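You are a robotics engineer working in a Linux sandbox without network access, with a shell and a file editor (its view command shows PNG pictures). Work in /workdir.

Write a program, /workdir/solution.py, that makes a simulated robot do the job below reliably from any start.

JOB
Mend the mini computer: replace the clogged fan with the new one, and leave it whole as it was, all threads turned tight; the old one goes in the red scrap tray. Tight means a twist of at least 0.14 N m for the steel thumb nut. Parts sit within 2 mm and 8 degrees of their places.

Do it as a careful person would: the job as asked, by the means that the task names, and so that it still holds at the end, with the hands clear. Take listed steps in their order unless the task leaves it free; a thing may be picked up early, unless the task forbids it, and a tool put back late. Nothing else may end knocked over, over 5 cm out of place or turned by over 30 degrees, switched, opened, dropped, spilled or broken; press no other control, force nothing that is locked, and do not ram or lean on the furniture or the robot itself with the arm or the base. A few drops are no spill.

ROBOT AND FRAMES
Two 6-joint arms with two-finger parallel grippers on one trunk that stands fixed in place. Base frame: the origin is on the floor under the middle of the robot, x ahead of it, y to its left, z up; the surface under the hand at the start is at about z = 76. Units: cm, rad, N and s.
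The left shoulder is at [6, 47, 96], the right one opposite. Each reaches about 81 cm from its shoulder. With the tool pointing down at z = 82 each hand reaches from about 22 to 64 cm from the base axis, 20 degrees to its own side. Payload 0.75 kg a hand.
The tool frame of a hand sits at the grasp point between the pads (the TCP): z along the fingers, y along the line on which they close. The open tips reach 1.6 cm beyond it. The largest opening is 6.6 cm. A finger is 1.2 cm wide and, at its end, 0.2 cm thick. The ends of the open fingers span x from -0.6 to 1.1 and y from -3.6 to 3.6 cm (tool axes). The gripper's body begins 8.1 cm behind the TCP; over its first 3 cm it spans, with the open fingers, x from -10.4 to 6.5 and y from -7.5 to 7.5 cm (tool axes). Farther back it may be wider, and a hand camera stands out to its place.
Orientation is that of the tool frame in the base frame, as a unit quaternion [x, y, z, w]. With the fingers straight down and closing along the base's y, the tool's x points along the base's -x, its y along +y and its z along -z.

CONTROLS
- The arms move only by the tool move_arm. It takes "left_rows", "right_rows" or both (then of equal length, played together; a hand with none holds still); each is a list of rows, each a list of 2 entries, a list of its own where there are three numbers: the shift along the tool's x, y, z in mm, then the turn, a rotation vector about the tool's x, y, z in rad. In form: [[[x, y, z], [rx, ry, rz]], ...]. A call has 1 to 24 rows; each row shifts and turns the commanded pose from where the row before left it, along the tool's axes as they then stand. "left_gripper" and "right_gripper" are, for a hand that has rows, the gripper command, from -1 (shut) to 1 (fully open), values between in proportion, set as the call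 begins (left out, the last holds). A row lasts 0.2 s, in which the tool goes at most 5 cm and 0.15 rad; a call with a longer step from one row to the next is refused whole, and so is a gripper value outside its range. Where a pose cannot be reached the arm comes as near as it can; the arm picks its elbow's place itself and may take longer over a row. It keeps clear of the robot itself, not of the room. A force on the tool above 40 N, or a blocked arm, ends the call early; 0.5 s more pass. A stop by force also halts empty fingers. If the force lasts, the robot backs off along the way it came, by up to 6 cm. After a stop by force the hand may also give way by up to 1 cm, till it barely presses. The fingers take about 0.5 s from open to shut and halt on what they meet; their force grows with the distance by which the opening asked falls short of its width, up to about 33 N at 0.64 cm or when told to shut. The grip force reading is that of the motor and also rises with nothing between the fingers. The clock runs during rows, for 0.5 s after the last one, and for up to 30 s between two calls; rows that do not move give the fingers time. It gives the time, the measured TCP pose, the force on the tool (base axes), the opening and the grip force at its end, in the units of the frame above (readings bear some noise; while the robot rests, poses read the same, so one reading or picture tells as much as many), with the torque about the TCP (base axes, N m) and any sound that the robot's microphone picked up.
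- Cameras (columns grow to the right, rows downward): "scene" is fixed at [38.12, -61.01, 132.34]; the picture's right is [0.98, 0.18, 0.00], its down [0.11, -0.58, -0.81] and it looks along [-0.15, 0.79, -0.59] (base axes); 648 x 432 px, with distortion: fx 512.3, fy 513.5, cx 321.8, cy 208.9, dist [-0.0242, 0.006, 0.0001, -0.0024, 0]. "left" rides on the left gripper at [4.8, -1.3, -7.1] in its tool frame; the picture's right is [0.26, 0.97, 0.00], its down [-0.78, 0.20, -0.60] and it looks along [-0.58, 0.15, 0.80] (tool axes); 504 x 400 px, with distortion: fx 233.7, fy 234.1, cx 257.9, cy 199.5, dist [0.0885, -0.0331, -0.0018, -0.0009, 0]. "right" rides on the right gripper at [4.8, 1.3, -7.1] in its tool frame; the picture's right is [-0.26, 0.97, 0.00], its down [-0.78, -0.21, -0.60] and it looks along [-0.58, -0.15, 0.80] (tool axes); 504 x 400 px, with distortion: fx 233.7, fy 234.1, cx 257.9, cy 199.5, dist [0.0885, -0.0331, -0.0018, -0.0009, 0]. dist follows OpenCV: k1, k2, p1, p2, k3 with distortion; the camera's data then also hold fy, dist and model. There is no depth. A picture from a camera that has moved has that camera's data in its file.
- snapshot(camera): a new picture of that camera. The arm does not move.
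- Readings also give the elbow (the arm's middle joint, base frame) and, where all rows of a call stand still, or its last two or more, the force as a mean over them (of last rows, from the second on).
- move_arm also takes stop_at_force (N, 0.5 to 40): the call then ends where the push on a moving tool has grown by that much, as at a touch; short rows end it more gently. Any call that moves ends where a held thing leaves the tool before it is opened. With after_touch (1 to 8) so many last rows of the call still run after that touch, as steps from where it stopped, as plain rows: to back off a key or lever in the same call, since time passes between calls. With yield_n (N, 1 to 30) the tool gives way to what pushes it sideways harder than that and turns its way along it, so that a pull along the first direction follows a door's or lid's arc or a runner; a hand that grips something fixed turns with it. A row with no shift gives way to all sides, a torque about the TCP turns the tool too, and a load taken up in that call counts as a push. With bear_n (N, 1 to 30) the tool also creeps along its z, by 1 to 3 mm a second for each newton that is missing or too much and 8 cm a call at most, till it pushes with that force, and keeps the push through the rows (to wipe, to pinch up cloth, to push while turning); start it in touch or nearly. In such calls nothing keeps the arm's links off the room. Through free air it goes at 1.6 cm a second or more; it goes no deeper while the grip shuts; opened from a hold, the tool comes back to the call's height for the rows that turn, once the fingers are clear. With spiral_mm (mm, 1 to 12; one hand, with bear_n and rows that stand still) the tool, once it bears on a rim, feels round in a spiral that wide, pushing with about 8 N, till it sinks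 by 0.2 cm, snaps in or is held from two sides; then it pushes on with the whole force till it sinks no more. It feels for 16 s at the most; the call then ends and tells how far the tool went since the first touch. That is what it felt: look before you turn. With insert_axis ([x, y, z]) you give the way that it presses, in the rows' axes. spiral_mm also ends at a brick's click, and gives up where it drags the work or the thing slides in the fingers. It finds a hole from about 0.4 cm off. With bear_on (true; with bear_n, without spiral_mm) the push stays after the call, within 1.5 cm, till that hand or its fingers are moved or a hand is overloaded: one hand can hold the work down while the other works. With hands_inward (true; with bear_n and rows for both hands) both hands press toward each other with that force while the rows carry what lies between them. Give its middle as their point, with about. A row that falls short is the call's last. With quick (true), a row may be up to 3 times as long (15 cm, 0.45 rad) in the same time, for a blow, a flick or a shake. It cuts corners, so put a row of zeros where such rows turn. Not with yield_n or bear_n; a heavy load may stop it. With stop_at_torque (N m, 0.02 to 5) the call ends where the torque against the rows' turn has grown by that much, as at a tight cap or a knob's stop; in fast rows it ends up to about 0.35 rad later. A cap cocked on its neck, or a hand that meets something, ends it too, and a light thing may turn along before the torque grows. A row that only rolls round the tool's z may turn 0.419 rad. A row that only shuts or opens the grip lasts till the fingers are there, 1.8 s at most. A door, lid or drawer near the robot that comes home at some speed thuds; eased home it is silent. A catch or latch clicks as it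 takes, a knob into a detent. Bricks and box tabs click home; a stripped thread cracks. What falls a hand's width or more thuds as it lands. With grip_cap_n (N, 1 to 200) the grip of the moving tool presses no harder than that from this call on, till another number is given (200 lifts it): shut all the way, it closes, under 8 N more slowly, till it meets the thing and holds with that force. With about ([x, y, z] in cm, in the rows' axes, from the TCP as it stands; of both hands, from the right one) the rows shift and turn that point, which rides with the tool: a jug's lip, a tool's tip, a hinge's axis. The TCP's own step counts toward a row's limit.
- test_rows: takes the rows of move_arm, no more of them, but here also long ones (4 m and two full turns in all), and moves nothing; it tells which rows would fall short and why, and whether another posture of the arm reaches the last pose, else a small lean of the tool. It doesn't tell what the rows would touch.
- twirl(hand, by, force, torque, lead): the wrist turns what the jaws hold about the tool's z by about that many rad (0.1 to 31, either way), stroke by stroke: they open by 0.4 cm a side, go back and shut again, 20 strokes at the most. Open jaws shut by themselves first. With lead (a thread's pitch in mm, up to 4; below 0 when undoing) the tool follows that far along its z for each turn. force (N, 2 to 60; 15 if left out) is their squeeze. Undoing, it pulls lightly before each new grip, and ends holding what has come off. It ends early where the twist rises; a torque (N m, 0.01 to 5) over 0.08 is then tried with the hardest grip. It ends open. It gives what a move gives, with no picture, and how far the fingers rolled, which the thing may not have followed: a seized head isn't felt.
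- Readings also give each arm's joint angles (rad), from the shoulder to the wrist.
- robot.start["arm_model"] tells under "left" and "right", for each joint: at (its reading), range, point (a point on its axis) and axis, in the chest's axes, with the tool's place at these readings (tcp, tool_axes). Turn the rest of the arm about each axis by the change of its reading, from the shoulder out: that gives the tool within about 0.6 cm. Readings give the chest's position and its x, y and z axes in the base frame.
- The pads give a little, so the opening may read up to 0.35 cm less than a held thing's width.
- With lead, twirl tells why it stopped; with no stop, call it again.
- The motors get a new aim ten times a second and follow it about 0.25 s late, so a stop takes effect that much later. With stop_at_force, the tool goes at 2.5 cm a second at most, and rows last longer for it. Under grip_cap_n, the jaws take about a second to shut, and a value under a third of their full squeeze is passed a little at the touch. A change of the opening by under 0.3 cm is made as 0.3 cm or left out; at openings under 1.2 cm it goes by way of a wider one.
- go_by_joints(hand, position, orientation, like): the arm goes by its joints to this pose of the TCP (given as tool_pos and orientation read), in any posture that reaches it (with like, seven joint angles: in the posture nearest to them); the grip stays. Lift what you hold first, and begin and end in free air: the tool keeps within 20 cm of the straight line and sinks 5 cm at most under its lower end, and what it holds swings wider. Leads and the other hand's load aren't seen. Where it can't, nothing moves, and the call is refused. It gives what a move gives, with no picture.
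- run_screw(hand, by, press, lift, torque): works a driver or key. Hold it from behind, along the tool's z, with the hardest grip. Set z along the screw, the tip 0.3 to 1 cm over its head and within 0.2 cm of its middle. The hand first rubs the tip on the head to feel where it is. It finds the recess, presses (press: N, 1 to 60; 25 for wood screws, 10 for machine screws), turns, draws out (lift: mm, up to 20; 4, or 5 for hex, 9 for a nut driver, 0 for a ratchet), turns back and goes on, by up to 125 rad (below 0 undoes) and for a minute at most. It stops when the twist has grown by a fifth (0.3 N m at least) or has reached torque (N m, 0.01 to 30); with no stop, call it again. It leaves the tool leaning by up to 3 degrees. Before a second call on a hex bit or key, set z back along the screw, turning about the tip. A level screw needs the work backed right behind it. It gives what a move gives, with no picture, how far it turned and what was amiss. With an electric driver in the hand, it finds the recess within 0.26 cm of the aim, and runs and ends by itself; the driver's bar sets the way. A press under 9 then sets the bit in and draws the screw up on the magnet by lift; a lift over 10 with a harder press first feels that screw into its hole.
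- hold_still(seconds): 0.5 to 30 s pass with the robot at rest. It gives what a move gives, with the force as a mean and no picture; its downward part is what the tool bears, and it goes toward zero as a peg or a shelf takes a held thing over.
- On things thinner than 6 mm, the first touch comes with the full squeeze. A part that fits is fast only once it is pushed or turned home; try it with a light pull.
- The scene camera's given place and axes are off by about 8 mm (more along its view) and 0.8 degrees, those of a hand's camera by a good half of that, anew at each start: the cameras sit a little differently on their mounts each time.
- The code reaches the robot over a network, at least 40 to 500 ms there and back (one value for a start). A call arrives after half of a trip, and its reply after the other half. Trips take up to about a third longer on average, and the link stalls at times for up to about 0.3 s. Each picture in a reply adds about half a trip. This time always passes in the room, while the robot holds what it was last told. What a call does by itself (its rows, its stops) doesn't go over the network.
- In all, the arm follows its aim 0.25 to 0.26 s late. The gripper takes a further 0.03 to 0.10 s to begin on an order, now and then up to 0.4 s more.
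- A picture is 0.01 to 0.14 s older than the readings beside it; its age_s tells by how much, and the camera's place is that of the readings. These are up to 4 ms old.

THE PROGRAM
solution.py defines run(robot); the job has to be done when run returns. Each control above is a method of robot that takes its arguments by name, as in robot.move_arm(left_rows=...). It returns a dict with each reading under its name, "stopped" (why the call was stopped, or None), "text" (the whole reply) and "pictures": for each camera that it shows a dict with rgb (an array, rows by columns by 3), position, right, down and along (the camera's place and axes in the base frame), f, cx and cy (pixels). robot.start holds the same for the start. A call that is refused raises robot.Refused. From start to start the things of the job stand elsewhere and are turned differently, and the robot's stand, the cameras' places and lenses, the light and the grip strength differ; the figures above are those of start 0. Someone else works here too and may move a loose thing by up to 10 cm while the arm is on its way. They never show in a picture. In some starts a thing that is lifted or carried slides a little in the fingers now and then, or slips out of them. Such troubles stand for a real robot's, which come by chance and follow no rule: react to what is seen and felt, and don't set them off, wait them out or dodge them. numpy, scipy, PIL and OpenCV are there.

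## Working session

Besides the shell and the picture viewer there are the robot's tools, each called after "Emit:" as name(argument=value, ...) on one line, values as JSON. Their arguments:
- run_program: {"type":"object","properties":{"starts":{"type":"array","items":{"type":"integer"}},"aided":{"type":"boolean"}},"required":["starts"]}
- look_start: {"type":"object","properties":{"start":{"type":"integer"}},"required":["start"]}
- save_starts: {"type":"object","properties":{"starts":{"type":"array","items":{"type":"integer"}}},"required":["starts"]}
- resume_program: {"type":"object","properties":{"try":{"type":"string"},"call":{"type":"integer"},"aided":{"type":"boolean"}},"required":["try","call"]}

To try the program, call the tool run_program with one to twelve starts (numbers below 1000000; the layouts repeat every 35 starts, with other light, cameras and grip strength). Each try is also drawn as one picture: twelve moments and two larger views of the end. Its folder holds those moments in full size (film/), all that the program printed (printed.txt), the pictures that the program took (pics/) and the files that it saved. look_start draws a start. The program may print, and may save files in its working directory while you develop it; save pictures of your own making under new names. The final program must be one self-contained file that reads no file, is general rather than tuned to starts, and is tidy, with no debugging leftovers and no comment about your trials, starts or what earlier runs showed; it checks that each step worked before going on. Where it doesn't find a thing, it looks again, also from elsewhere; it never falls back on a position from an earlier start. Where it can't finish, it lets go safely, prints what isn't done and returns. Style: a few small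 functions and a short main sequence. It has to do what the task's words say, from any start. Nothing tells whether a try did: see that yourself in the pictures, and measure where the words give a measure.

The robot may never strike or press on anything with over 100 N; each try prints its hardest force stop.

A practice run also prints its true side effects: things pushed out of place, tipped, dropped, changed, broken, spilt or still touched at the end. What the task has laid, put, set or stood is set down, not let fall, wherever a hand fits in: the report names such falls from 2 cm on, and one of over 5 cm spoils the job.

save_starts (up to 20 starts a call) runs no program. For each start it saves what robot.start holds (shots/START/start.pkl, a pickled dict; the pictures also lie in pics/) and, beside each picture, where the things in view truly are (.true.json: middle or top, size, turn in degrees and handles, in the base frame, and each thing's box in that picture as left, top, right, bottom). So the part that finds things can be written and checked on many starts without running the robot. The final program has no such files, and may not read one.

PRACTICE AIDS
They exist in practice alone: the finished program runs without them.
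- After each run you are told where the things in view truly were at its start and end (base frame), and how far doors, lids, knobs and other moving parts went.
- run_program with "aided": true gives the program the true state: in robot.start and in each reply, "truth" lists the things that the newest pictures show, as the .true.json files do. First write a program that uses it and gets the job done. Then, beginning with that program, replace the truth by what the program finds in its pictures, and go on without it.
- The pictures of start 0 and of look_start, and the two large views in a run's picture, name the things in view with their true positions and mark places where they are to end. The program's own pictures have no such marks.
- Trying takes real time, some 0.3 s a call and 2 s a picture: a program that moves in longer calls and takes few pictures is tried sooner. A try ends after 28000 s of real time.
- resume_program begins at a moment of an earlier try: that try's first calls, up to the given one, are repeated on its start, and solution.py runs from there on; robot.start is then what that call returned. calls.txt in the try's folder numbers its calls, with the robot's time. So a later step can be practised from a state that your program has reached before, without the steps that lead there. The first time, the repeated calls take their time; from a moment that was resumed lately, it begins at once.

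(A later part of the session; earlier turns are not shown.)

View /workdir/runs/068_start115/film.png

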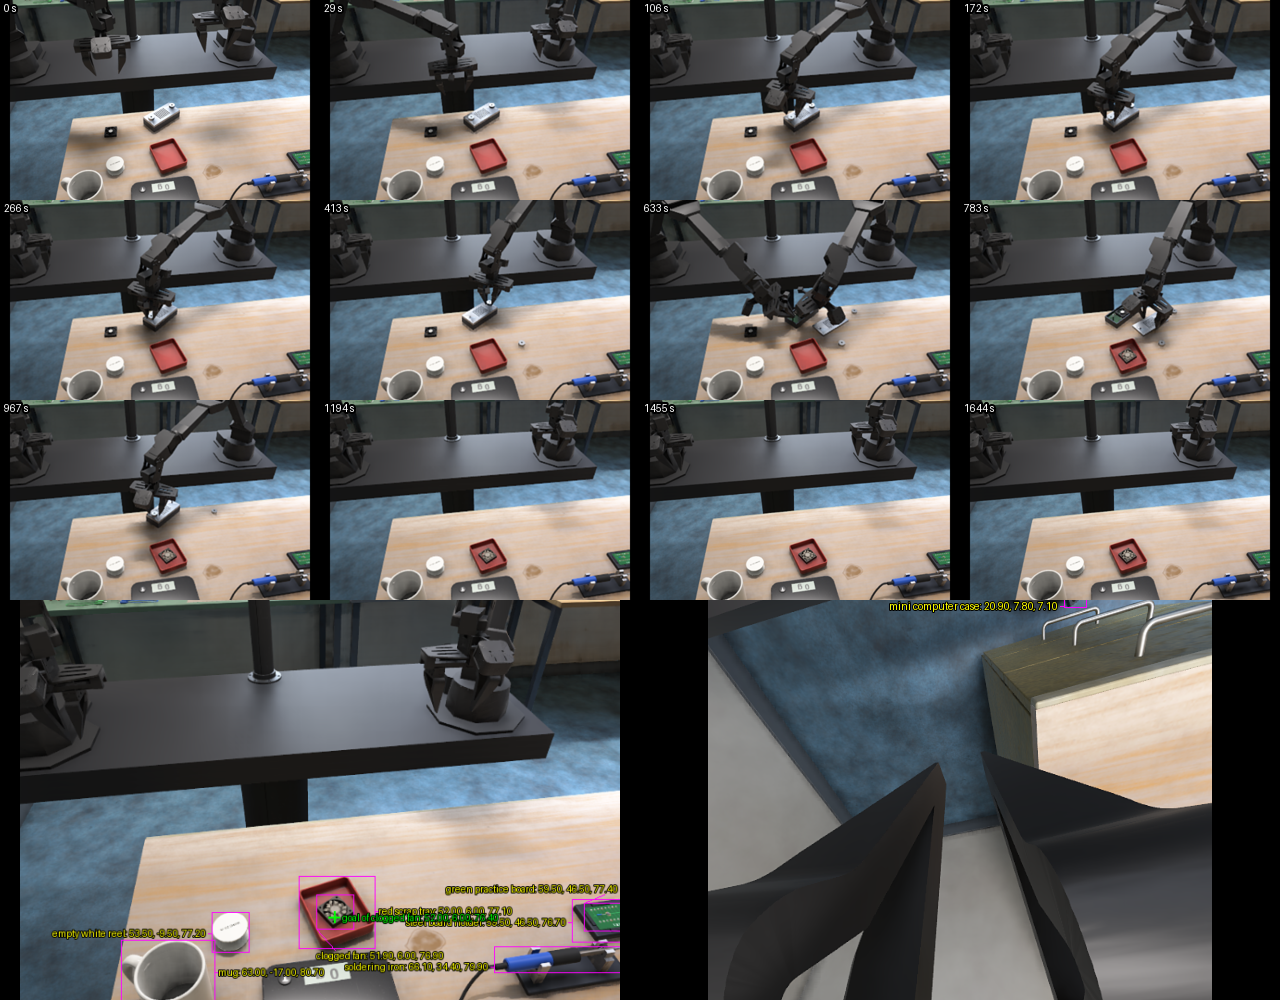

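```bash
cd /workdir/runs/068_start115; ls; ls pics | wc -l; cat printed.txt; tail -150 calls.txt | cut -c1-220
```

```text
calls.txt
film
film.png
pics
printed.txt
solution.py
506
screw on nut: the case is not where it was
screw on nut: the case is not where it was
screw on nut: the case is not where it was
screw on nut: the case is not where it was
screw on nut: the case is not where it was
screw on nut: the case is not where it was
screw on nut: the case is not where it was
Not done: screw on nut, put case back
738 1223.9 s move_arm
739 1227.4 s move_arm
740 1227.6 s snapshot
741 1230.7 s move_arm
742 1230.9 s snapshot
743 1236.8 s move_arm
744 1237.0 s snapshot
745 1243.8 s move_arm
746 1247.2 s move_arm
747 1247.4 s snapshot
748 1254.1 s move_arm
749 1259.4 s move_arm
750 1259.6 s snapshot
751 1264.7 s move_arm
752 1264.9 s snapshot
753 1269.1 s move_arm
754 1269.3 s snapshot
755 1274.9 s move_arm
756 1278.2 s move_arm
757 1278.4 s snapshot
758 1282.5 s move_arm
759 1282.7 s snapshot
760 1288.4 s move_arm
761 1289.5 s move_arm
762 1293.0 s move_arm
763 1293.2 s snapshot
764 1296.3 s move_arm
765 1296.5 s snapshot
766 1302.4 s move_arm
767 1302.6 s snapshot
768 1309.2 s move_arm
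769 1312.5 s move_arm
770 1312.7 s snapshot
771 1319.2 s move_arm
772 1324.5 s move_arm
773 1324.7 s snapshot
774 1329.6 s move_arm
775 1329.8 s snapshot
776 1333.9 s move_arm
777 1334.1 s snapshot
778 1339.7 s move_arm
779 1343.0 s move_arm
780 1343.2 s snapshot
781 1347.3 s move_arm
782 1347.5 s snapshot
783 1353.1 s move_arm
784 1354.0 s move_arm
785 1357.5 s move_arm
786 1357.7 s snapshot
787 1361.7 s move_arm
788 1361.9 s snapshot
789 1367.7 s move_arm
790 1367.9 s snapshot
791 1374.6 s move_arm
792 1377.9 s move_arm
793 1378.1 s snapshot
794 1384.7 s move_arm
795 1390.0 s move_arm
796 1390.2 s snapshot
797 1395.2 s move_arm
798 1395.4 s snapshot
799 1399.5 s move_arm
800 1399.7 s snapshot
801 1405.2 s move_arm
802 1408.5 s move_arm
803 1408.7 s snapshot
804 1412.9 s move_arm
805 1413.1 s snapshot
806 1418.5 s move_arm
807 1419.5 s move_arm
808 1423.0 s move_arm
809 1423.2 s snapshot
810 1426.2 s move_arm
811 1426.4 s snapshot
812 1432.3 s move_arm
813 1432.5 s snapshot
814 1439.2 s move_arm
815 1442.5 s move_arm
816 1442.7 s snapshot
817 1449.2 s move_arm
818 1454.5 s move_arm
819 1454.7 s snapshot
820 1460.0 s move_arm
821 1460.2 s snapshot
822 1464.2 s move_arm
823 1464.3 s snapshot
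824 1469.6 s move_arm
825 1472.9 s move_arm
826 1473.1 s snapshot
827 1477.1 s move_arm
828 1477.3 s snapshot
829 1482.5 s move_arm
830 1483.4 s move_arm
831 1487.0 s move_arm
832 1487.2 s snapshot
833 1490.0 s move_arm
834 1490.2 s snapshot
835 1496.0 s move_arm
836 1496.2 s snapshot
837 1502.7 s move_arm
838 1506.0 s move_arm
839 1506.2 s snapshot
840 1512.9 s move_arm
841 1518.2 s move_arm
842 1518.4 s snapshot
843 1523.2 s move_arm
844 1523.4 s snapshot
845 1527.3 s move_arm
846 1527.6 s snapshot
847 1532.9 s move_arm
848 1536.2 s move_arm
849 1536.4 s snapshot
850 1540.2 s move_arm
851 1540.4 s snapshot
852 1545.6 s move_arm
853 1546.5 s move_arm
854 1550.0 s move_arm
855 1550.2 s snapshot
856 1553.1 s move_arm
857 1553.3 s snapshot
858 1558.9 s move_arm
859 1559.1 s snapshot
860 1565.6 s move_arm
861 1568.7 s move_arm
862 1568.9 s snapshot
863 1575.5 s move_arm
864 1580.8 s move_arm
865 1581.1 s snapshot
866 1585.9 s move_arm
867 1586.1 s snapshot
868 1589.9 s move_arm
869 1590.1 s snapshot
870 1595.4 s move_arm
871 1598.7 s move_arm
872 1598.9 s snapshot
873 1602.7 s move_arm
874 1602.9 s snapshot
875 1608.2 s move_arm
876 1609.1 s move_arm
877 1612.6 s move_arm
878 1612.8 s snapshot
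879 1615.6 s move_arm
880 1615.8 s snapshot
881 1621.5 s move_arm
882 1621.7 s snapshot
883 1628.4 s move_arm
884 1631.7 s move_arm
885 1631.9 s snapshot
886 1638.5 s move_arm
887 1643.8 s move_arm
```

```bash
cd /workdir/dev; cat src/h_job.py
```

```text
# ---------------------------------------------------------------- the job

THREAD_TURN, THREAD_DEPTH = 38, .5
TIGHT = .14
CROSSWISE = 1.25


def look_round(bench):
    """Find the things and the free parts of the top, and get to know both hands."""
    bench.top.survey(bench.scene(), 200, [])
    for thing in bench.others():
        thing.lay(None)
    for thing in (bench.tray, bench.case, bench.new_fan):
        if not bench.spot(thing):
            raise Trouble(f"the {thing.name} is not to be seen")
    for hand in sorted(bench.hands, key=lambda hand: hand is bench.nearest_hand(bench.case)):
        thing = bench.case if hand is bench.nearest_hand(bench.case) else min(
            (bench.case, bench.tray), key=lambda thing: norm(thing.place[:2] - hand.shoulder))
        for _ in bench.overlook(bench.use(hand), thing.place, 11):
            if hand.mount_score < .8:
                hand.calibrate()
            hand.grip(6.6)
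            if hand.mount_score and bench.search(hand, thing):
                bench.top.survey(hand.view(), 30, bench.others())
        if not hand.mount_score:
            raise Trouble(f"the {hand.side} camera does not see its fingers")
        for x in (42, 28):
            bench.travel(hand, on_table((x, 26 * hand.sign, 0), 18) @ grasp(0, 0))
            bench.top.survey(hand.view(), 42, bench.others())
    bench.home = bench.stand = bench.case.place
    bench.top.clear(bench.case, 2)
    bench.top.clear(bench.tray, .1)


def places_near(bench, middle):
    """Places round a given one where the case has room, and how far from it they are."""
    shifts = np.array(list(itertools.product(range(-16, 17), range(-16, 17), np.arange(-10, 11) * .15)))
    room = bench.room(bench.case, middle + shifts)
    return middle + shifts[room > 0], (norm(shifts * [1, 1, 9], axis=1) - np.minimum(room, 2))[room > 0]


def shift_case(bench, places, costs):
    """Set the case at the cheapest of these places; tells whether a hand was fit to."""
    case = bench.case
    hand, hold = bench.choose(case, lambda hand, hold: bench.best_place(hand, case, hold, places, costs)[0])
    if hand:
        place = bench.best_place(hand, case, hold, places, costs)[1]
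        bench.take(hand, case, hold)
        bench.set_down(hand, place)
        bench.stand = case.place
    return hand is not None


def suits(bench, hand, places, spare):
    """Where a hand reaches both studs from straight above, and the other hand one of them aslant."""
    studs = [places[:, :2] + end * STUD * np.c_[np.cos(places[:, 2]), np.sin(places[:, 2])] for end in (1, -1)]
    return ((norm(studs - hand.shoulder, axis=2).max(0) < 58.5 - spare)
            & (norm(studs - hand.partner.shoulder, axis=2).min(0) < 72 - spare))


def has_crept(bench):
    """Whether the case, which turns a little with its nuts, has left its stand and come close to something."""
    case = bench.case
    return abs(wrap(case.place[2] - bench.stand[2])) > .2 and bench.room(case, case.place[None])[0] < .3


def bring_case_near(bench):
    """Move the case if it has crept or the working hand does not reach it well. That is the hand with more room to put things aside."""
    parking, _ = bench.free_places(bench.lid, lambda places: 0)
    hands = sorted(bench.hands, key=lambda hand: -(norm(parking[:, :2] - hand.shoulder, axis=1) < 56).sum())
    for hand in [bench.worker] if bench.worker else hands:
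        places, costs = places_near(bench, bench.stand)
        fit, near = suits(bench, hand, places, 2.5), suits(bench, hand, bench.case.place[None], 0)[0]
        if near and not has_crept(bench) or shift_case(bench, places[fit], costs[fit]) or near:
            bench.worker = hand
            return hand
    raise Trouble("the case cannot be brought within reach")


def nut_height(nut):
    return THREAD_DEPTH * np.clip(nut.undone / THREAD_TURN, 0, 1)


def over_stud(bench, nut, height, along=.15):
    """The tool's pose, in the case's frame, round a nut that is this high above the lid, with the lid in the camera's view."""
    for turn in (.4, 0, .8, -.4, 1.2):
        pose = raised(frame(nut.seat), height) @ grasp(.35, (nut.seat[0] < 0) * PI + bench.worker.sign * turn, along=along)
        if bench.worker.solve(bench.case.pose @ pose, roll=2.7) is not None:
            return pose
    raise Trouble("a nut is out of reach")


def pinch_nut(hand, nut):
    hand.grip(0)
    if not 1.7 < hand.opening < 2.3:
        nut.lay(place_of(hand.pose), LID_TOP, fallen=True)
        raise Trouble("the fingers missed the nut")


def come_to_nut(bench, nut):
    hand = bench.use(bring_case_near(bench))
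    pose = over_stud(bench, nut, nut_height(nut))
    hand.grip(3.6)
    bench.approach(hand, bench.case, pose, 1.7)
    hand.settle(bench.case.pose @ pose, .2, .5)
    pinch_nut(hand, nut)


def regrip(bench, nut, turn):
    """Let go of the nut, centre the hand on it anew and take it again, ready for a turn."""
    hand, case, height = bench.worker, bench.case, nut_height(nut)
    hand.press(0)
    if has_crept(bench):
        hand.grip(3.3)
        come_to_nut(bench, nut)
    pose = over_stud(bench, nut, height)
    hand.grip(3.3)
    hand.roll(hand.roll_for(case.pose @ pose))
    with case.seen_as(np.vstack([SHUT_CASE, moved(NUT, raised(frame(nut.seat), height))])):
        bench.align(hand, case, pose, .17)
    hand.wind_up(turn)
    pinch_nut(hand, nut)


def turn_nut(bench, nut, by, press, twist, step=.41):
    """Turn a nut, bearing on it so that the case stays put. Tells whether that was ended by a twist of so many N m."""
    hand = bench.worker
    regrip(bench, nut, by)
    hand.press(press)
    start = hand.angles[5]
    try:
        return hand.roll(by, step, stop_at_torque=twist)
    finally:
        nut.undone += hand.spin * (hand.angles[5] - start)


def take_off_nut(bench, nut):
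    if nut.place is not None:
        return
    come_to_nut(bench, nut)
    binds = 0
    for _ in range(14):
        if turn_nut(bench, nut, STROKE, min(7 + binds, 13), min(.05 + .01 * binds, .1)):
            binds += 1
            turn_nut(bench, nut, .4, 15, .4, .1)
        if nut.undone > THREAD_TURN + 3:
            regrip(bench, nut, 0)
            if lift_from_case(bench, nut, THREAD_DEPTH, 1):
                return bench.put_aside(bench.worker)
    raise Trouble("a nut does not come off")


def lift_from_case(bench, part, height, rise):
    """Grip a part at a height over its seat and lift it; if the case comes along, set it down again."""
    hand, low, seat = bench.worker, bench.worker.pose, raised(frame(part.seat), height)
    bench.close_on(hand, part, bench.case.pose @ seat)
    hand.heard = ""
    for more in np.arange(.3, 3, .4):
        hand.go(raised(low, rise + more), .3, touching=True)
        risen = hand.pose[2, 3] - low[2, 3]
        if risen > rise:
            break
    if "pop" in hand.heard or hand.left_behind(bench.case, seat[:3, 3], risen):
        return True
    hand.go(low, .3, touching=True)
    hand.load = None
    return False


def over_lid(bench, height):
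    """The handier of the tool's two poses, in the case's frame, round a lid at this height."""
    return min((raised(hold, height) for hold in bench.lid.grasps), key=lambda pose: bench.effort(bench.worker, bench.case.pose @ pose, bench.case))


def take_off_lid(bench):
    """The held lid hides the case, so it is rolled crosswise to show that the case has stayed down."""
    if bench.lid.place is not None:
        return
    bench.case.edges = SHUT_CASE
    hand, case, lid = bench.use(bring_case_near(bench)), bench.case, bench.lid
    pose = over_lid(bench, RIM + .15)
    hand.grip(6.6)
    bench.approach(hand, case, pose, 1.3)
    bench.align(hand, case, pose, .1)
    bench.close_on(hand, lid, raised(case.pose, RIM))
    low, turn, case.edges = hand.pose, -CROSSWISE * np.sign(hand.spin * hand.angles[5]), CLOGGED_CASE
    hand.settle(raised(low, 3.3), .3, .4)
    hand.roll(turn)
    with case.seen_as(CASE_ENDS):
        stayed = hand.look(case)
    if not stayed:
        hand.roll(-turn)
        hand.go(raised(low, .3), .3, touching=True)
        bench.release(hand, 4)
        lid.lay(case.place, RIM, fallen=True)
        raise Trouble("the case came up with the lid")
    bench.put_aside(hand)


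def plan_pull(bench):
    """Poses in the case's frame for the hand that pulls the fan and for the one that pinches a stud, well apart."""
    case, worker, helper, options = bench.case, bench.worker, bench.worker.partner, []
    pulls = [grasp(SEAT + .35, yaw, tilt) for yaw in (PI / 2, -PI / 2) for tilt in (0, .25, -.25, .5, -.5)]
    pinches = [frame([end * STUD, 0, 3.6], [0, 0, yaw]) @ frame(turn=[0, PI + tilt, 0]) @ frame([-.38, 0, -1.1])
               for end in (1, -1) for yaw in np.arange(24) * PI / 12 for tilt in (.5, .65, .8, -.7, -.85, -1)]
    pulls, pinches = ([pose for pose in poses if hand.reaches(case.pose @ pose, raised(case.pose @ pose, 6))
                       and bench.clearance(hand, case.pose @ pose, 5, case) > .2] for hand, poses in ((worker, pulls), (helper, pinches)))
    for pull, pinch in itertools.product(pulls, pinches):
        middles, radii = helper.spheres(pinch, .5)
        apart = min((norm(middles[:, None] - others, axis=2) - radii[:, None] - sizes).min()
                    for others, sizes in (worker.spheres(raised(pull, rise), 4.8) for rise in (0, 2, 4, 6)))
        if apart > -.3:
            options.append((min(apart, .8) - norm(pull[:2, 2]) + .5 * min(pinch[2, 0], 0), pull, pinch))
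    if not options:
        places, costs = places_near(bench, case.place)
        fit = suits(bench, worker, places, 2.5) & (np.abs(places[:, 2] - case.place[2]) > .4)
        shift_case(bench, places[fit], costs[fit])
        raise Trouble("the hands could not both get at the case where it stood")
    return max(options, key=lambda option: option[0])[1:]


def pull_old_fan(bench):
    """The fan is a push fit, so one hand holds the case down by a stud while the other pulls."""
    case, worker = bench.case, bring_case_near(bench)
    helper, (pull, pinch) = worker.partner, plan_pull(bench)
    case.edges = CLOGGED_CASE
    bench.use(helper).grip(5)
    bench.approach(helper, case, pinch, 2.2)
    helper.grip(2.4)
    helper.settle(case.pose @ pinch, .2, .5)
    helper.grip(0)
    if helper.opening < .2:
        raise Trouble("the fingers missed the stud")
    helper.press(6)
    worker.grip(4.8)
    bench.approach(worker, case, pull, 3, 3)
    bench.align(worker, case, raised(pull, 1.2), .15)
    bench.align(worker, case, pull, .2)
    case.edges = EMPTY_CASE
    if not lift_from_case(bench, bench.old_fan, 0, 1.7):
        case.edges = CLOGGED_CASE
        raise Trouble("the old fan does not come out")
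    worker.go(raised(worker.pose, 3))
    helper.relax()
    helper.grip(1.6)
    helper.go(raised(helper.pose @ frame([0, 0, -2]), .7), .5)
    helper.go(helper.pose @ frame([0, 0, -7]))
    bench.rest(helper)


def scrap_old_fan(bench):
    fan, tray = bench.old_fan, bench.tray

    def into_tray(hand, hold):
        places = tray.place + np.outer(np.arange(24), [0, 0, PI / 12])
        return bench.best_place(hand, fan, hold, places, np.zeros(24), .4)

    if fan.place is None:
        pull_old_fan(bench)
    for _ in range(5):
        if fan.place is not None and tray.distance(fan.pose[:3, 3]) == 0:
            return
        hand = next((hand for hand in bench.hands if hand.load), None)
        if hand is None:
            hand, hold = bench.choose(fan, lambda hand, hold: into_tray(hand, hold)[0])
            if hand:
                bench.take(hand, fan, hold)
        place = hand and into_tray(hand, inv(hand.in_hand))[1]
        if place is None:
            bench.pass_on(fan, bench.nearest_hand(tray))
            continue
        pose = frame([0, 0, .4], [0, 0, place[2] - tray.place[2]])
        bench.approach(hand, tray, pose @ inv(hand.in_hand), 3)
        bench.set_down(hand, place_of(tray.pose @ pose), .4)
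    raise Trouble("the old fan does not get to the tray")


def take_upright(bench, thing, fits=lambda hold: True):
    """Take a thing from straight above with the working hand, passing it nearer first if need be."""
    for _ in range(4):
        hand, hold = bench.choose(thing, lambda hand, hold: 0 if hand is bench.worker and hold[2, 2] < -.999 and fits(hold) else np.inf)
        if hand:
            return bench.take(hand, thing, hold)
        bench.pass_on(thing, bench.worker)
    raise Trouble(f"the {thing.name} does not get within reach")


def search_pattern(width, count=20):
    """Offsets that spiral out from a point."""
    return [width * np.sqrt(i / count) * np.array([np.cos(2.4 * i), np.sin(2.4 * i), 0]) for i in range(count)]


def snap_in(hand, pose):
    """Press the held thing home, harder and harder. Tells whether it was heard to snap."""
    hand.heard = ""
    with contextlib.suppress(Trouble):
        hand.go(pose, .25, touching=True)
        for force in (12, 18, *range(22, 44, 3)):
            if hand.push < 26 and "snap" not in hand.heard:
                hand.press(force)
    hand.press(0)
    return "snap" in hand.heard


def fit_new_fan(bench):
    hand, case, fan = bench.worker, bench.case, bench.new_fan
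    take_upright(bench, fan)
    seats = [frame([0, 0, SEAT], [0, 0, quarter * PI / 2]) for quarter in range(4)]
    seat = min((seat for seat in seats if abs((seat @ inv(hand.in_hand))[0, 1]) > .7),
               key=lambda seat: abs(hand.roll_for(case.pose @ seat @ inv(hand.in_hand)) + hand.spin * hand.angles[5]))
    bench.approach(hand, case, seat @ inv(hand.in_hand), 3.3)
    for offset in search_pattern(.15, 5):
        hand.check_load()
        pose = frame(offset) @ seat @ inv(hand.in_hand)
        bench.align(hand, case, raised(pose, 1.4), .15)
        bench.align(hand, case, raised(pose, .7), .1)
        if snap_in(hand, case.pose @ pose):
            case.edges = WALLS
            return bench.release(hand, 4.5)
    raise Trouble("the new fan does not snap in")


def put_on_lid(bench):
    """The lid is lined up crosswise and rolled back; then it tries for the studs, a little apart each time."""
    hand, case, lid = bench.use(bring_case_near(bench)), bench.case, bench.lid
    bench.travel(hand, case.pose @ raised(over_lid(bench, RIM), 5))
    if lid.place is None:
        return check_lid(bench)
    case.edges = WALLS
    bench.find(hand, case)
    take_upright(bench, lid, lambda hold: hand.solve(case.pose @ raised(hold, RIM), roll=2.9) is not None)

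    def holding(offset, height):
        return raised(frame(offset), height) @ inv(hand.in_hand)

    def ends():
        return apply(hand.pose @ hand.in_hand, [[STUD, 0, 0], [-STUD, 0, 0]])[:, 2] - TABLE

    def sinks(offset, height):
        hand.go(case.pose @ holding(offset, height), .25, touching=True)
        hand.check_load()
        return ends().max() < max(height, RIM) + .45

    turn = -CROSSWISE * np.sign(hand.spin * hand.wanted[5] + hand.roll_for(case.pose @ holding((0, 0, 0), RIM)))
    across = frame(turn=[0, 0, -turn])
    with case.seen_as(CASE_ENDS):
        bench.align(hand, case, holding((0, 0, 0), STUD_TOP + 1.2) @ across, .3)
    for offset in search_pattern(.26):
        hand.check_load()
        with case.seen_as(CASE_ENDS):
            bench.align(hand, case, holding(offset, STUD_TOP + .6) @ across, .08)
        hand.roll(hand.roll_for(case.pose @ holding(offset, STUD_TOP + .6)))
        if all(sinks(offset, height) for height in (STUD_TOP + .1, STUD_TOP - .4, STUD_TOP - .9, RIM - .2)):
            bench.release(hand, 4)
            return check_lid(bench)
        hand.relax()
        hand.settle(raised(hand.pose, STUD_TOP + .6 - ends().min()), .2, .3)
        hand.roll(turn)
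    raise Trouble("the lid does not go over the studs")


def check_lid(bench):
    case, lid = bench.case, bench.lid
    lid.lay(case.place, RIM, fallen=True)
    if not bench.worker.look(lid) or lid.lie[0] > RIM + .15 or norm(lid.lie[1:]) > .1:
        raise Trouble("the lid does not lie flat on the case")
    lid.lay(None)
    case.edges = SHUT_CASE


def put_on_nut(bench, nut):
    hand, case = bring_case_near(bench), bench.case
    nut.undone = THREAD_TURN
    take_upright(bench, nut)
    hand.check_load()

    def holding(offset, height):
        pose = frame(offset) @ over_stud(bench, nut, height - LID_TOP, 0)
        return pose @ frame([0, 0, 1.95] - hand.in_hand[:3, 3])

    bench.approach(hand, case, holding((0, 0, 0), STUD_TOP), 1.5)
    for offset in search_pattern(.3):
        hand.check_load()
        bench.align(hand, case, holding(offset, STUD_TOP + .35), .08)
        hand.go(case.pose @ holding(offset, STUD_TOP - .55), .25, touching=True)
        for force, depth in ((6, .4), (9, .27)):
            hand.press(force)
            hand.roll(.25)
            hand.roll(-.25)
            bench.find(hand, case)
            if hand.check_load()[2, 3] < TABLE + STUD_TOP - depth:
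                hand.load = None
                return hand.relax()
        hand.relax()
        hand.go(raised(hand.pose, .5), .3)
    raise Trouble("a nut does not go on its stud")


def screw_on_nut(bench, nut):
    """Run the nut down in strokes. Where it binds, turn it slowly under a hard press till the twist is well over tight."""
    hand, binds = bench.worker, 0
    (come_to_nut if nut.place is None else put_on_nut)(bench, nut)
    for _ in range(16):
        press, step = (13, .2) if nut.undone < 1.3 * STROKE else (8, .41)
        if not turn_nut(bench, nut, -STROKE, press, .05, step):
            continue
        seated = nut.undone < 3
        if turn_nut(bench, nut, -.5, min(15 + 3 * binds, 24), max(1.45 - .1 * binds, 1.1) * TIGHT, .05):
            if seated:
                hand.grip(3.6)
                return hand.lift(4)
            turn_nut(bench, nut, 2, 13, .1)
        binds += seated
    raise Trouble("a nut does not get tight")


def put_case_back(bench):
    def astray(distance, angle):
        shift = bench.case.place - bench.home
        return norm(shift[:2]) > distance or abs(wrap(shift[2])) > angle

    bench.survey(bench.use(bench.worker), bench.case)
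    if astray(3, .4):
        shift_case(bench, *places_near(bench, bench.home))
    if astray(4, .45):
        raise Trouble("the case is not back in its place")


def let_go(bench):
    """After trouble: note what has slipped away, and lift the empty hands clear."""
    for hand in bench.hands:
        if hand.load and abs(hand.opening - hand.load.size[1]) > .6:
            hand.load.lay(place_of(hand.pose @ hand.in_hand), fallen=True)
            hand.load = None
        if hand.load is None and hand.pose[2, 3] < TABLE + 10:
            hand.relax()
            hand.grip(hand.opening + 1)
            hand.go(hand.above(hand.pose @ frame([0, 0, -3]), 3), 1)


def fit_posture(picture, nut, tip, yaw):
    """The score, x and y of a nut that is tipped in a given way."""
    place, spread = np.r_[nut.place[:2], yaw], np.array([.3, .3, .2, .03, .03, .12])
    edges = nut_outline(tip, on_table(place, nut.lie[0]), picture.camera)
    places = place + np.array(list(itertools.product(np.arange(-1.2, 1.3, .1), np.arange(-1.2, 1.3, .1), [0])))
    pose = on_table(places[picture.contrast(edges, places, nut.lie[0], .1).argmax()], nut.lie[0])
    score, x, _ = picture.fit(edges, lambda x: inv(picture.camera) @ pose @ frame(*np.split(spread * x, 2)), np.zeros(6), 3)
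    return score - .004 * x @ x + .08 * (tip > 1), *apply(pose, (spread * x)[:3])[:2]


def unlikely(bench, nut, place):
    """Whether a place for a nut is amid clutter or inside something."""
    solids = bench.others(nut, bench.tray) if nut.lie[0] < (3 if bench.lid.place is None else 1) else []
    return bench.top.bare_share(place, 2.5) < .4 or any(solid.distance(on_table(place, .6)[:3, 3]) < .5 for solid in solids)


def examine_nut(bench, hand, nut):
    """Tell from three sides how a nut is tipped. Gives a score, the tip, the place and the height."""
    postures = [(0, 0), (PI, PI), *itertools.product((.8, PI / 2), np.arange(18) * PI / 9)]
    pictures = [hand.view() for _ in bench.overlook(hand, nut.place, 8 + nut.lie[0])]
    for picture, decoy in itertools.product(pictures, bench.decoys(nut)):
        picture.hide(*decoy)
    fits = np.array([[fit_posture(picture, nut, *posture) for picture in pictures] for posture in postures])
    best = fits[..., 0].mean(1).argmax()
    (tip, yaw), scores, spots = postures[best], fits[best, :, 0], fits[best, :, 1:]
    place = np.r_[np.median(spots, 0), yaw]
    return scores.mean() - .06 * norm(spots.std(0)) - .15 * unlikely(bench, nut, place), tip, place, nut.lie[0]


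def nut_clues(bench, hand, nut):
    """Places and heights at which a fallen nut may lie: where its rims seem to show, at grey spots of the table, and where it was last."""
    last, bias, grey, clues = (nut.place, nut.lie[0]), hand.bias, 0, []
    for _ in bench.overlook(hand, nut.place, 13):
        grey = np.maximum(grey, bench.top.greyness(hand.view(), bench.others(nut)))
        if bench.search(hand, nut):
            clues.append((nut.place, nut.lie[0]))
        nut.lay(*last, fallen=True)
        hand.bias = bias
    for rank in (1, 3):
        spot = bench.top.cells.reshape(-1, 3)[grey.argmax()]
        if grey.max() > .05:
            clues.insert(rank, (spot * [1, 1, 0], 0))
        grey *= norm(bench.top.cells - spot, axis=2) > 2.5
    return clues + [(last[0], height) for height in {last[1], 0}]


def find_nut(bench, hand, nut):
    """Examine the clues till one is clear, round where the nut was last and else round the case. The best match counts."""
    last = nut.place, nut.lie[0]
    for origin in (last, (bench.case.place, 0)):
        nut.lay(*origin, fallen=True)
        finds = []
        for clue in nut_clues(bench, hand, nut):
            nut.lay(*clue, fallen=True)
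            finds.append(examine_nut(bench, hand, nut))
            if finds[-1][0] > .58:
                break
        score, tip, place, height = max(finds, key=lambda find: find[0])
        if score > .45:
            nut.tip = tip
            return nut.lay(place, height, fallen=True)
    nut.lay(*last, fallen=True)
    raise Trouble("a nut is not to be found")


def right_nut(bench, nut):
    """Take a tipped nut with the hand aslant, and set it down with the hand tilted the other way. Tells whether a hand was fit to."""
    holds = [grasp(.15 if nut.tip == PI else .45, yaw + turn, share * tilt) for yaw in np.arange(-2, 3) * .6 * (nut.tip == PI)
             for turn, tilt in ((0, .62), (PI, -.8)) for share in (1, .5, 0)]
    hand, hold = bench.choose(nut, lambda hand, hold: norm(nut.place[:2] - hand.shoulder) / 10 - 15 * nut.tip * abs(hold[2, 0]) - 3 * hold[2, 0], holds)
    if hand is None:
        return False
    bench.use(hand).grip(4.2)
    nut.fallen = False
    for above in (4, 1.8):
        bench.travel(hand, raised(nut.pose @ hold, above))
        with nut.seen_as(nut_outline(nut.tip, nut.pose, hand.pose @ hand.mount)):
            hand.look(nut)
    hand.settle(nut.pose @ hold, .15, .5)
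    bench.close_on(hand, nut, nut.pose)
    way, middle = np.sign(hold[1, 1]), apply(hand.in_hand @ resting(nut.tip), [0, 0, .875])
    turn = min(nut.tip, way * np.arcsin(hold[2, 0]) + .61 + .09 * way)
    nut.tip -= turn
    hand.in_hand = frame(middle, [0, way * turn, 0]) @ frame(turn=turn_of(hand.in_hand))
    hand.in_hand = hand.in_hand @ frame(-apply(resting(nut.tip), [0, 0, .875]))
    bench.put_aside(hand)
    nut.fallen = True
    return True


def drag_free(bench, thing):
    """Slide a thing into the open, with the fingertips on its top."""
    hand, others = bench.use(bench.nearest_hand(thing)), bench.others(thing)

    def merit(way):
        gaps = [min(other.distance(apply(frame(share * way) @ thing.pose, thing.edges[:, :3])).min() for other in others)
                for share in np.arange(1, 6) / 5]
        return (np.minimum(gaps, 2).sum() + 5 * min(bench.room(thing, (thing.place + way)[None])[0], 1)
                - max(norm((thing.place + way)[:2] - hand.shoulder) - 54, 0))

    way = max((5 * np.array([np.cos(angle), np.sin(angle), 0]) for angle in np.arange(16) * PI / 8), key=merit)
    top = frame(apply(thing.pose, [0, 0, thing.size[2]]))
    poses = [top @ grasp(-.5 * abs(np.sin(tilt)), yaw, tilt) for yaw in np.arange(8) * PI / 4 for tilt in (0, .3, .6)]
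    pose = min(poses, key=lambda pose: sum(bench.effort(hand, frame(share * way) @ pose, thing, *others) for share in (0, 1)))
    hand.grip(0)
    bench.travel(hand, raised(pose, 2))
    for goal in (pose, frame(way) @ pose):
        hand.go(raised(goal, -1.2), .3, touching=True)
    hand.lift(4)
    thing.lay(thing.place + way, fallen=True)


def lift_free(bench, thing):
    """Take a thing that lies askew by any grasp, level it and put it aside. Tells whether a hand was fit to."""
    hand, hold = bench.choose(thing, lambda hand, hold: .5 * abs(hold[0, 3]), thing.spare_grasps)
    if hand:
        top = apply(thing.pose, thing.corners()[::2])[:, 2].max() - TABLE
        bench.take(hand, thing, hold)
        hand.go(on_table(place_of(hand.pose @ hand.in_hand), top) @ inv(hand.in_hand), .3, touching=True)
        bench.put_aside(hand)
    return hand is not None


def on_seat(bench, part):
    shift = apply(inv(bench.case.pose), part.pose[:3, 3]) - part.seat
    if part in bench.nuts:
        return norm(shift * [1, 1, .4]) < .4
    return norm(shift) < .4 and abs(wrap(part.place[2] - bench.case.place[2], part.period)) < .1


def recover(bench, thing):
    """Find a thing that has fallen. Unless it is back on its seat, see that it lies flat on the table, with room for the fingers."""
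    hand, struck = bench.use(bench.nearest_hand(thing)), []
    hand.grip(6.6)
    thing.fallen = True
    if thing in bench.nuts:
        find_nut(bench, hand, thing)
    else:
        next(bench.overlook(hand, thing.place, 9))
        bench.find(hand, thing)
        struck = [nut for nut in bench.nuts if nut.place is not None and thing.distance(nut.pose[:3, 3]) < 3]
    for nut in struck:
        nut.fallen = True
    flat = norm(thing.lie[1:]) < .12 and not thing.tip
    if flat and thing.seat and on_seat(bench, thing):
        return thing.lay(None)
    if flat and thing.lie[0] < .8:
        thing.lay(thing.place, .4 * (bench.tray.distance(raised(thing.pose, .5)[:3, 3]) == 0))
        if thing in (bench.case, bench.tray) or not struck and bench.choose(thing, lambda hand, hold: 0)[0]:
            return
    if not (right_nut if thing.tip else lift_free)(bench, thing):
        drag_free(bench, thing)


def tidy_up(bench):
    """Put aside what is still held, and see to what has fallen."""
    let_go(bench)
    for hand in bench.hands:
        if hand.load:
            bench.put_aside(bench.use(hand))
    for _ in range(10):
        astray = [thing for thing in bench.others() if thing.fallen or thing.tip]
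        if not astray:
            return
        recover(bench, astray[0])
    raise Trouble(f"the {astray[0].name} does not come to lie right")


def attempt(bench, step, *arguments):
    """Do a step, starting it again after trouble. Tells whether it worked."""
    for tries in range(7):
        try:
            if tries:
                tidy_up(bench)
            step(bench, *arguments)
            return True
        except Exception as trouble:
            print(f"{step.__name__.replace('_', ' ')}: {trouble}")
    return False


def put_down(bench):
    """Lower what is held till it rests on something, and open."""
    let_go(bench)
    for hand in bench.hands:
        if hand.load:
            goal = hand.pose
            while hand.pose[2, 3] < goal[2, 3] + .7:
                goal = raised(goal, -.5)
                hand.go(goal, .3, touching=True)
            bench.release(hand, 6)


def withdraw(bench):
    for hand in bench.hands:
        bench.rest(hand)


def run(robot):
    bench = Bench(robot)
    first, second = bench.nuts
    steps = [(look_round,), (take_off_nut, first), (take_off_nut, second), (take_off_lid,), (scrap_old_fan,),
             (fit_new_fan,), (put_on_lid,), (screw_on_nut, first), (screw_on_nut, second), (put_case_back,)]
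    while steps and attempt(bench, *steps[0]):
        del steps[0]
    if steps:
        print("Not done:", ", ".join(step[0].__name__.replace("_", " ") for step in steps))
        if not attempt(bench, tidy_up):
            attempt(bench, put_down)
    attempt(bench, withdraw)
```

```bash
cd /workdir/runs/068_start115; ls pics | grep png | sed -n 150,253p | tr '\n' ' '; awk '$2>940 && $2<1200' calls.txt | tr '\n' ';' | cut -c1-6000; cat /workdir/dev/pv.py; cat pics/$(ls pics | grep json | sed -n 200p)
```

```text
592_left.png 602_left.png 604_left.png 613_left.png 615_left.png 625_left.png 627_left.png 636_left.png 638_left.png 647_left.png 657_left.png 659_left.png 661_left.png 670_left.png 672_left.png 680_left.png 682_left.png 684_left.png 687_left.png 689_left.png 692_left.png 694_left.png 696_left.png 697_left.png 699_left.png 701_left.png 703_left.png 708_left.png 709_left.png 715_left.png 724_left.png 734_left.png 743_left.png 752_left.png 754_left.png 764_left.png 766_left.png 776_left.png 778_left.png 780_left.png 783_left.png 787_scene.png 789_left.png 791_left.png 794_right.png 796_right.png 800_left.png 802_left.png 804_left.png 807_left.png 811_scene.png 813_left.png 815_left.png 818_right.png 820_right.png 824_left.png 826_left.png 828_left.png 831_left.png 834_scene.png 836_left.png 838_left.png 841_right.png 843_right.png 847_left.png 849_left.png 851_left.png 854_left.png 857_scene.png 859_left.png 861_left.png 864_right.png 866_right.png 870_left.png 872_left.png 874_left.png 877_left.png 880_scene.png 882_left.png 884_left.png 887_right.png 889_right.png 893_left.png 895_left.png 897_left.png 900_left.png 903_scene.png 905_left.png 907_left.png 910_right.png 912_right.png 916_left.png 918_left.png 920_left.png 923_left.png 926_scene.png 928_left.png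 930_left.png 933_right.png 935_right.png 939_left.png 941_left.png 943_left.png 946_left.png 584 940.5 s move_arm;585 941.6 s move_arm;586 942.7 s move_arm;587 946.5 s move_arm;588 947.6 s move_arm;589 948.7 s move_arm;590 951.4 s move_arm;591 952.9 s move_arm;592 953.1 s snapshot;593 955.6 s move_arm;594 956.7 s move_arm;595 957.8 s move_arm;596 961.9 s move_arm;597 963.0 s move_arm;598 964.1 s move_arm;599 966.8 s move_arm;600 968.3 s move_arm;601 968.5 s snapshot;602 970.6 s move_arm;603 970.8 s snapshot;604 972.8 s move_arm;605 973.0 s snapshot;606 975.5 s move_arm;607 976.6 s move_arm;608 977.8 s move_arm;609 986.0 s move_arm;610 987.1 s move_arm;611 988.2 s move_arm;612 990.1 s move_arm;613 991.6 s move_arm;614 991.8 s snapshot;615 993.7 s move_arm;616 993.9 s snapshot;617 995.4 s move_arm;618 996.5 s move_arm;619 1001.2 s move_arm;620 1002.3 s move_arm;621 1004.5 s move_arm;622 1005.8 s move_arm;623 1010.7 s move_arm;624 1010.9 s snapshot;625 1014.1 s move_arm;626 1014.3 s snapshot;627 1016.1 s move_arm;628 1016.3 s snapshot;629 1018.5 s move_arm;630 1018.8 s snapshot;631 1020.1 s move_arm;632 1020.3 s snapshot;633 1022.4 s move_arm;634 1025.1 s move_arm;635 1025.3 s snapshot;636 1028.8 s move_arm;637 1029.0 s snapshot;638 1030.9 s move_arm;639 1031.1 s snapshot;640 1031.7 s snapshot;641 1034.2 s move_arm;642 1034.3 s snapshot;643 1036.3 s move_arm;644 1036.5 s snapshot;645 1038.5 s move_arm;646 1038.7 s snapshot;647 1041.1 s move_arm;648 1042.2 s move_arm;649 1043.3 s move_arm;650 1044.4 s move_arm;651 1044.6 s snapshot;652 1046.0 s snapshot;653 1047.8 s move_arm;654 1048.9 s move_arm;655 1050.0 s move_arm;656 1051.1 s move_arm;657 1052.6 s move_arm;658 1052.8 s snapshot;659 1057.0 s move_arm;660 1058.1 s move_arm;661 1059.2 s move_arm;662 1063.3 s move_arm;663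 1064.4 s move_arm;664 1065.5 s move_arm;665 1066.6 s move_arm;666 1068.1 s move_arm;667 1068.3 s snapshot;668 1072.4 s move_arm;669 1073.5 s move_arm;670 1074.6 s move_arm;671 1079.1 s move_arm;672 1080.2 s move_arm;673 1081.3 s move_arm;674 1082.4 s move_arm;675 1083.9 s move_arm;676 1084.1 s snapshot;677 1088.2 s move_arm;678 1089.3 s move_arm;679 1090.4 s move_arm;680 1096.5 s move_arm;681 1097.7 s move_arm;682 1098.8 s move_arm;683 1100.1 s move_arm;684 1101.6 s move_arm;685 1101.8 s snapshot;686 1105.7 s move_arm;687 1106.8 s move_arm;688 1107.9 s move_arm;689 1113.2 s move_arm;690 1114.3 s move_arm;691 1115.4 s move_arm;692 1116.7 s move_arm;693 1118.2 s move_arm;694 1118.4 s snapshot;695 1120.5 s move_arm;696 1120.8 s snapshot;697 1124.8 s move_arm;698 1125.9 s move_arm;699 1127.0 s move_arm;700 1132.3 s move_arm;701 1133.4 s move_arm;702 1134.5 s move_arm;703 1135.6 s move_arm;704 1137.1 s move_arm;705 1137.3 s snapshot;706 1139.5 s move_arm;707 1139.6 s snapshot;708 1143.8 s move_arm;709 1144.9 s move_arm;710 1146.0 s move_arm;711 1151.7 s move_arm;712 1152.8 s move_arm;713 1154.0 s move_arm;714 1156.1 s move_arm;715 1157.7 s move_arm;716 1163.0 s move_arm;717 1163.2 s snapshot;718 1166.2 s move_arm;719 1166.4 s snapshot;720 1172.2 s move_arm;721 1172.4 s snapshot;722 1179.0 s move_arm;723 1182.3 s move_arm;724 1182.5 s snapshot;725 1189.1 s move_arm;726 1194.5 s move_arm;727 1194.7 s snapshot;728 1199.8 s move_arm;
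"""pv.py scale cols [crop=l,t,r,b] run:n ...  raw or annotated pictures"""
from dbg import *
sc=float(sys.argv[1]);ims=[];run=None;crop=(0,0,1008,640)
for a in sys.argv[3:]:
    if a.startswith('crop='): crop=tuple(map(int,a[5:].split(',')));continue
    if ':' in a: run,a=a.split(':')
    n=min(index(run)[1],key=lambda k:abs(k-int(a)));f='%s/v/%04d.jpg'%(index(run)[0],n)
    im=cv2.imread(f) if os.path.exists(f) else cv2.resize(shot(run,n)['rgb'][...,::-1],(1008,800 if shot(run,n)['rgb'].shape[0]==400 else 672))
    im=cv2.resize(im[crop[1]:crop[3],crop[0]:crop[2]],None,fx=sc,fy=sc,interpolation=cv2.INTER_AREA);cv2.putText(im,str(n),(4,im.shape[0]-6),0,.5,(0,255,255),1);ims.append(im)
sheet(ims,int(sys.argv[2]))
{"position": [94.79, -3.18, 132.2], "right": [0.157, 0.9876, 0.0], "down": [0.5935, -0.0944, -0.7993], "along": [-0.7894, 0.1255, -0.6009], "f": 498.2, "cx": 321.8, "cy": 208.9, "fy": 499.4, "dist": [-0.0242, 0.006, 0.0001, -0.0024, 0], "model": "radial", "age_s": 0.1}
```

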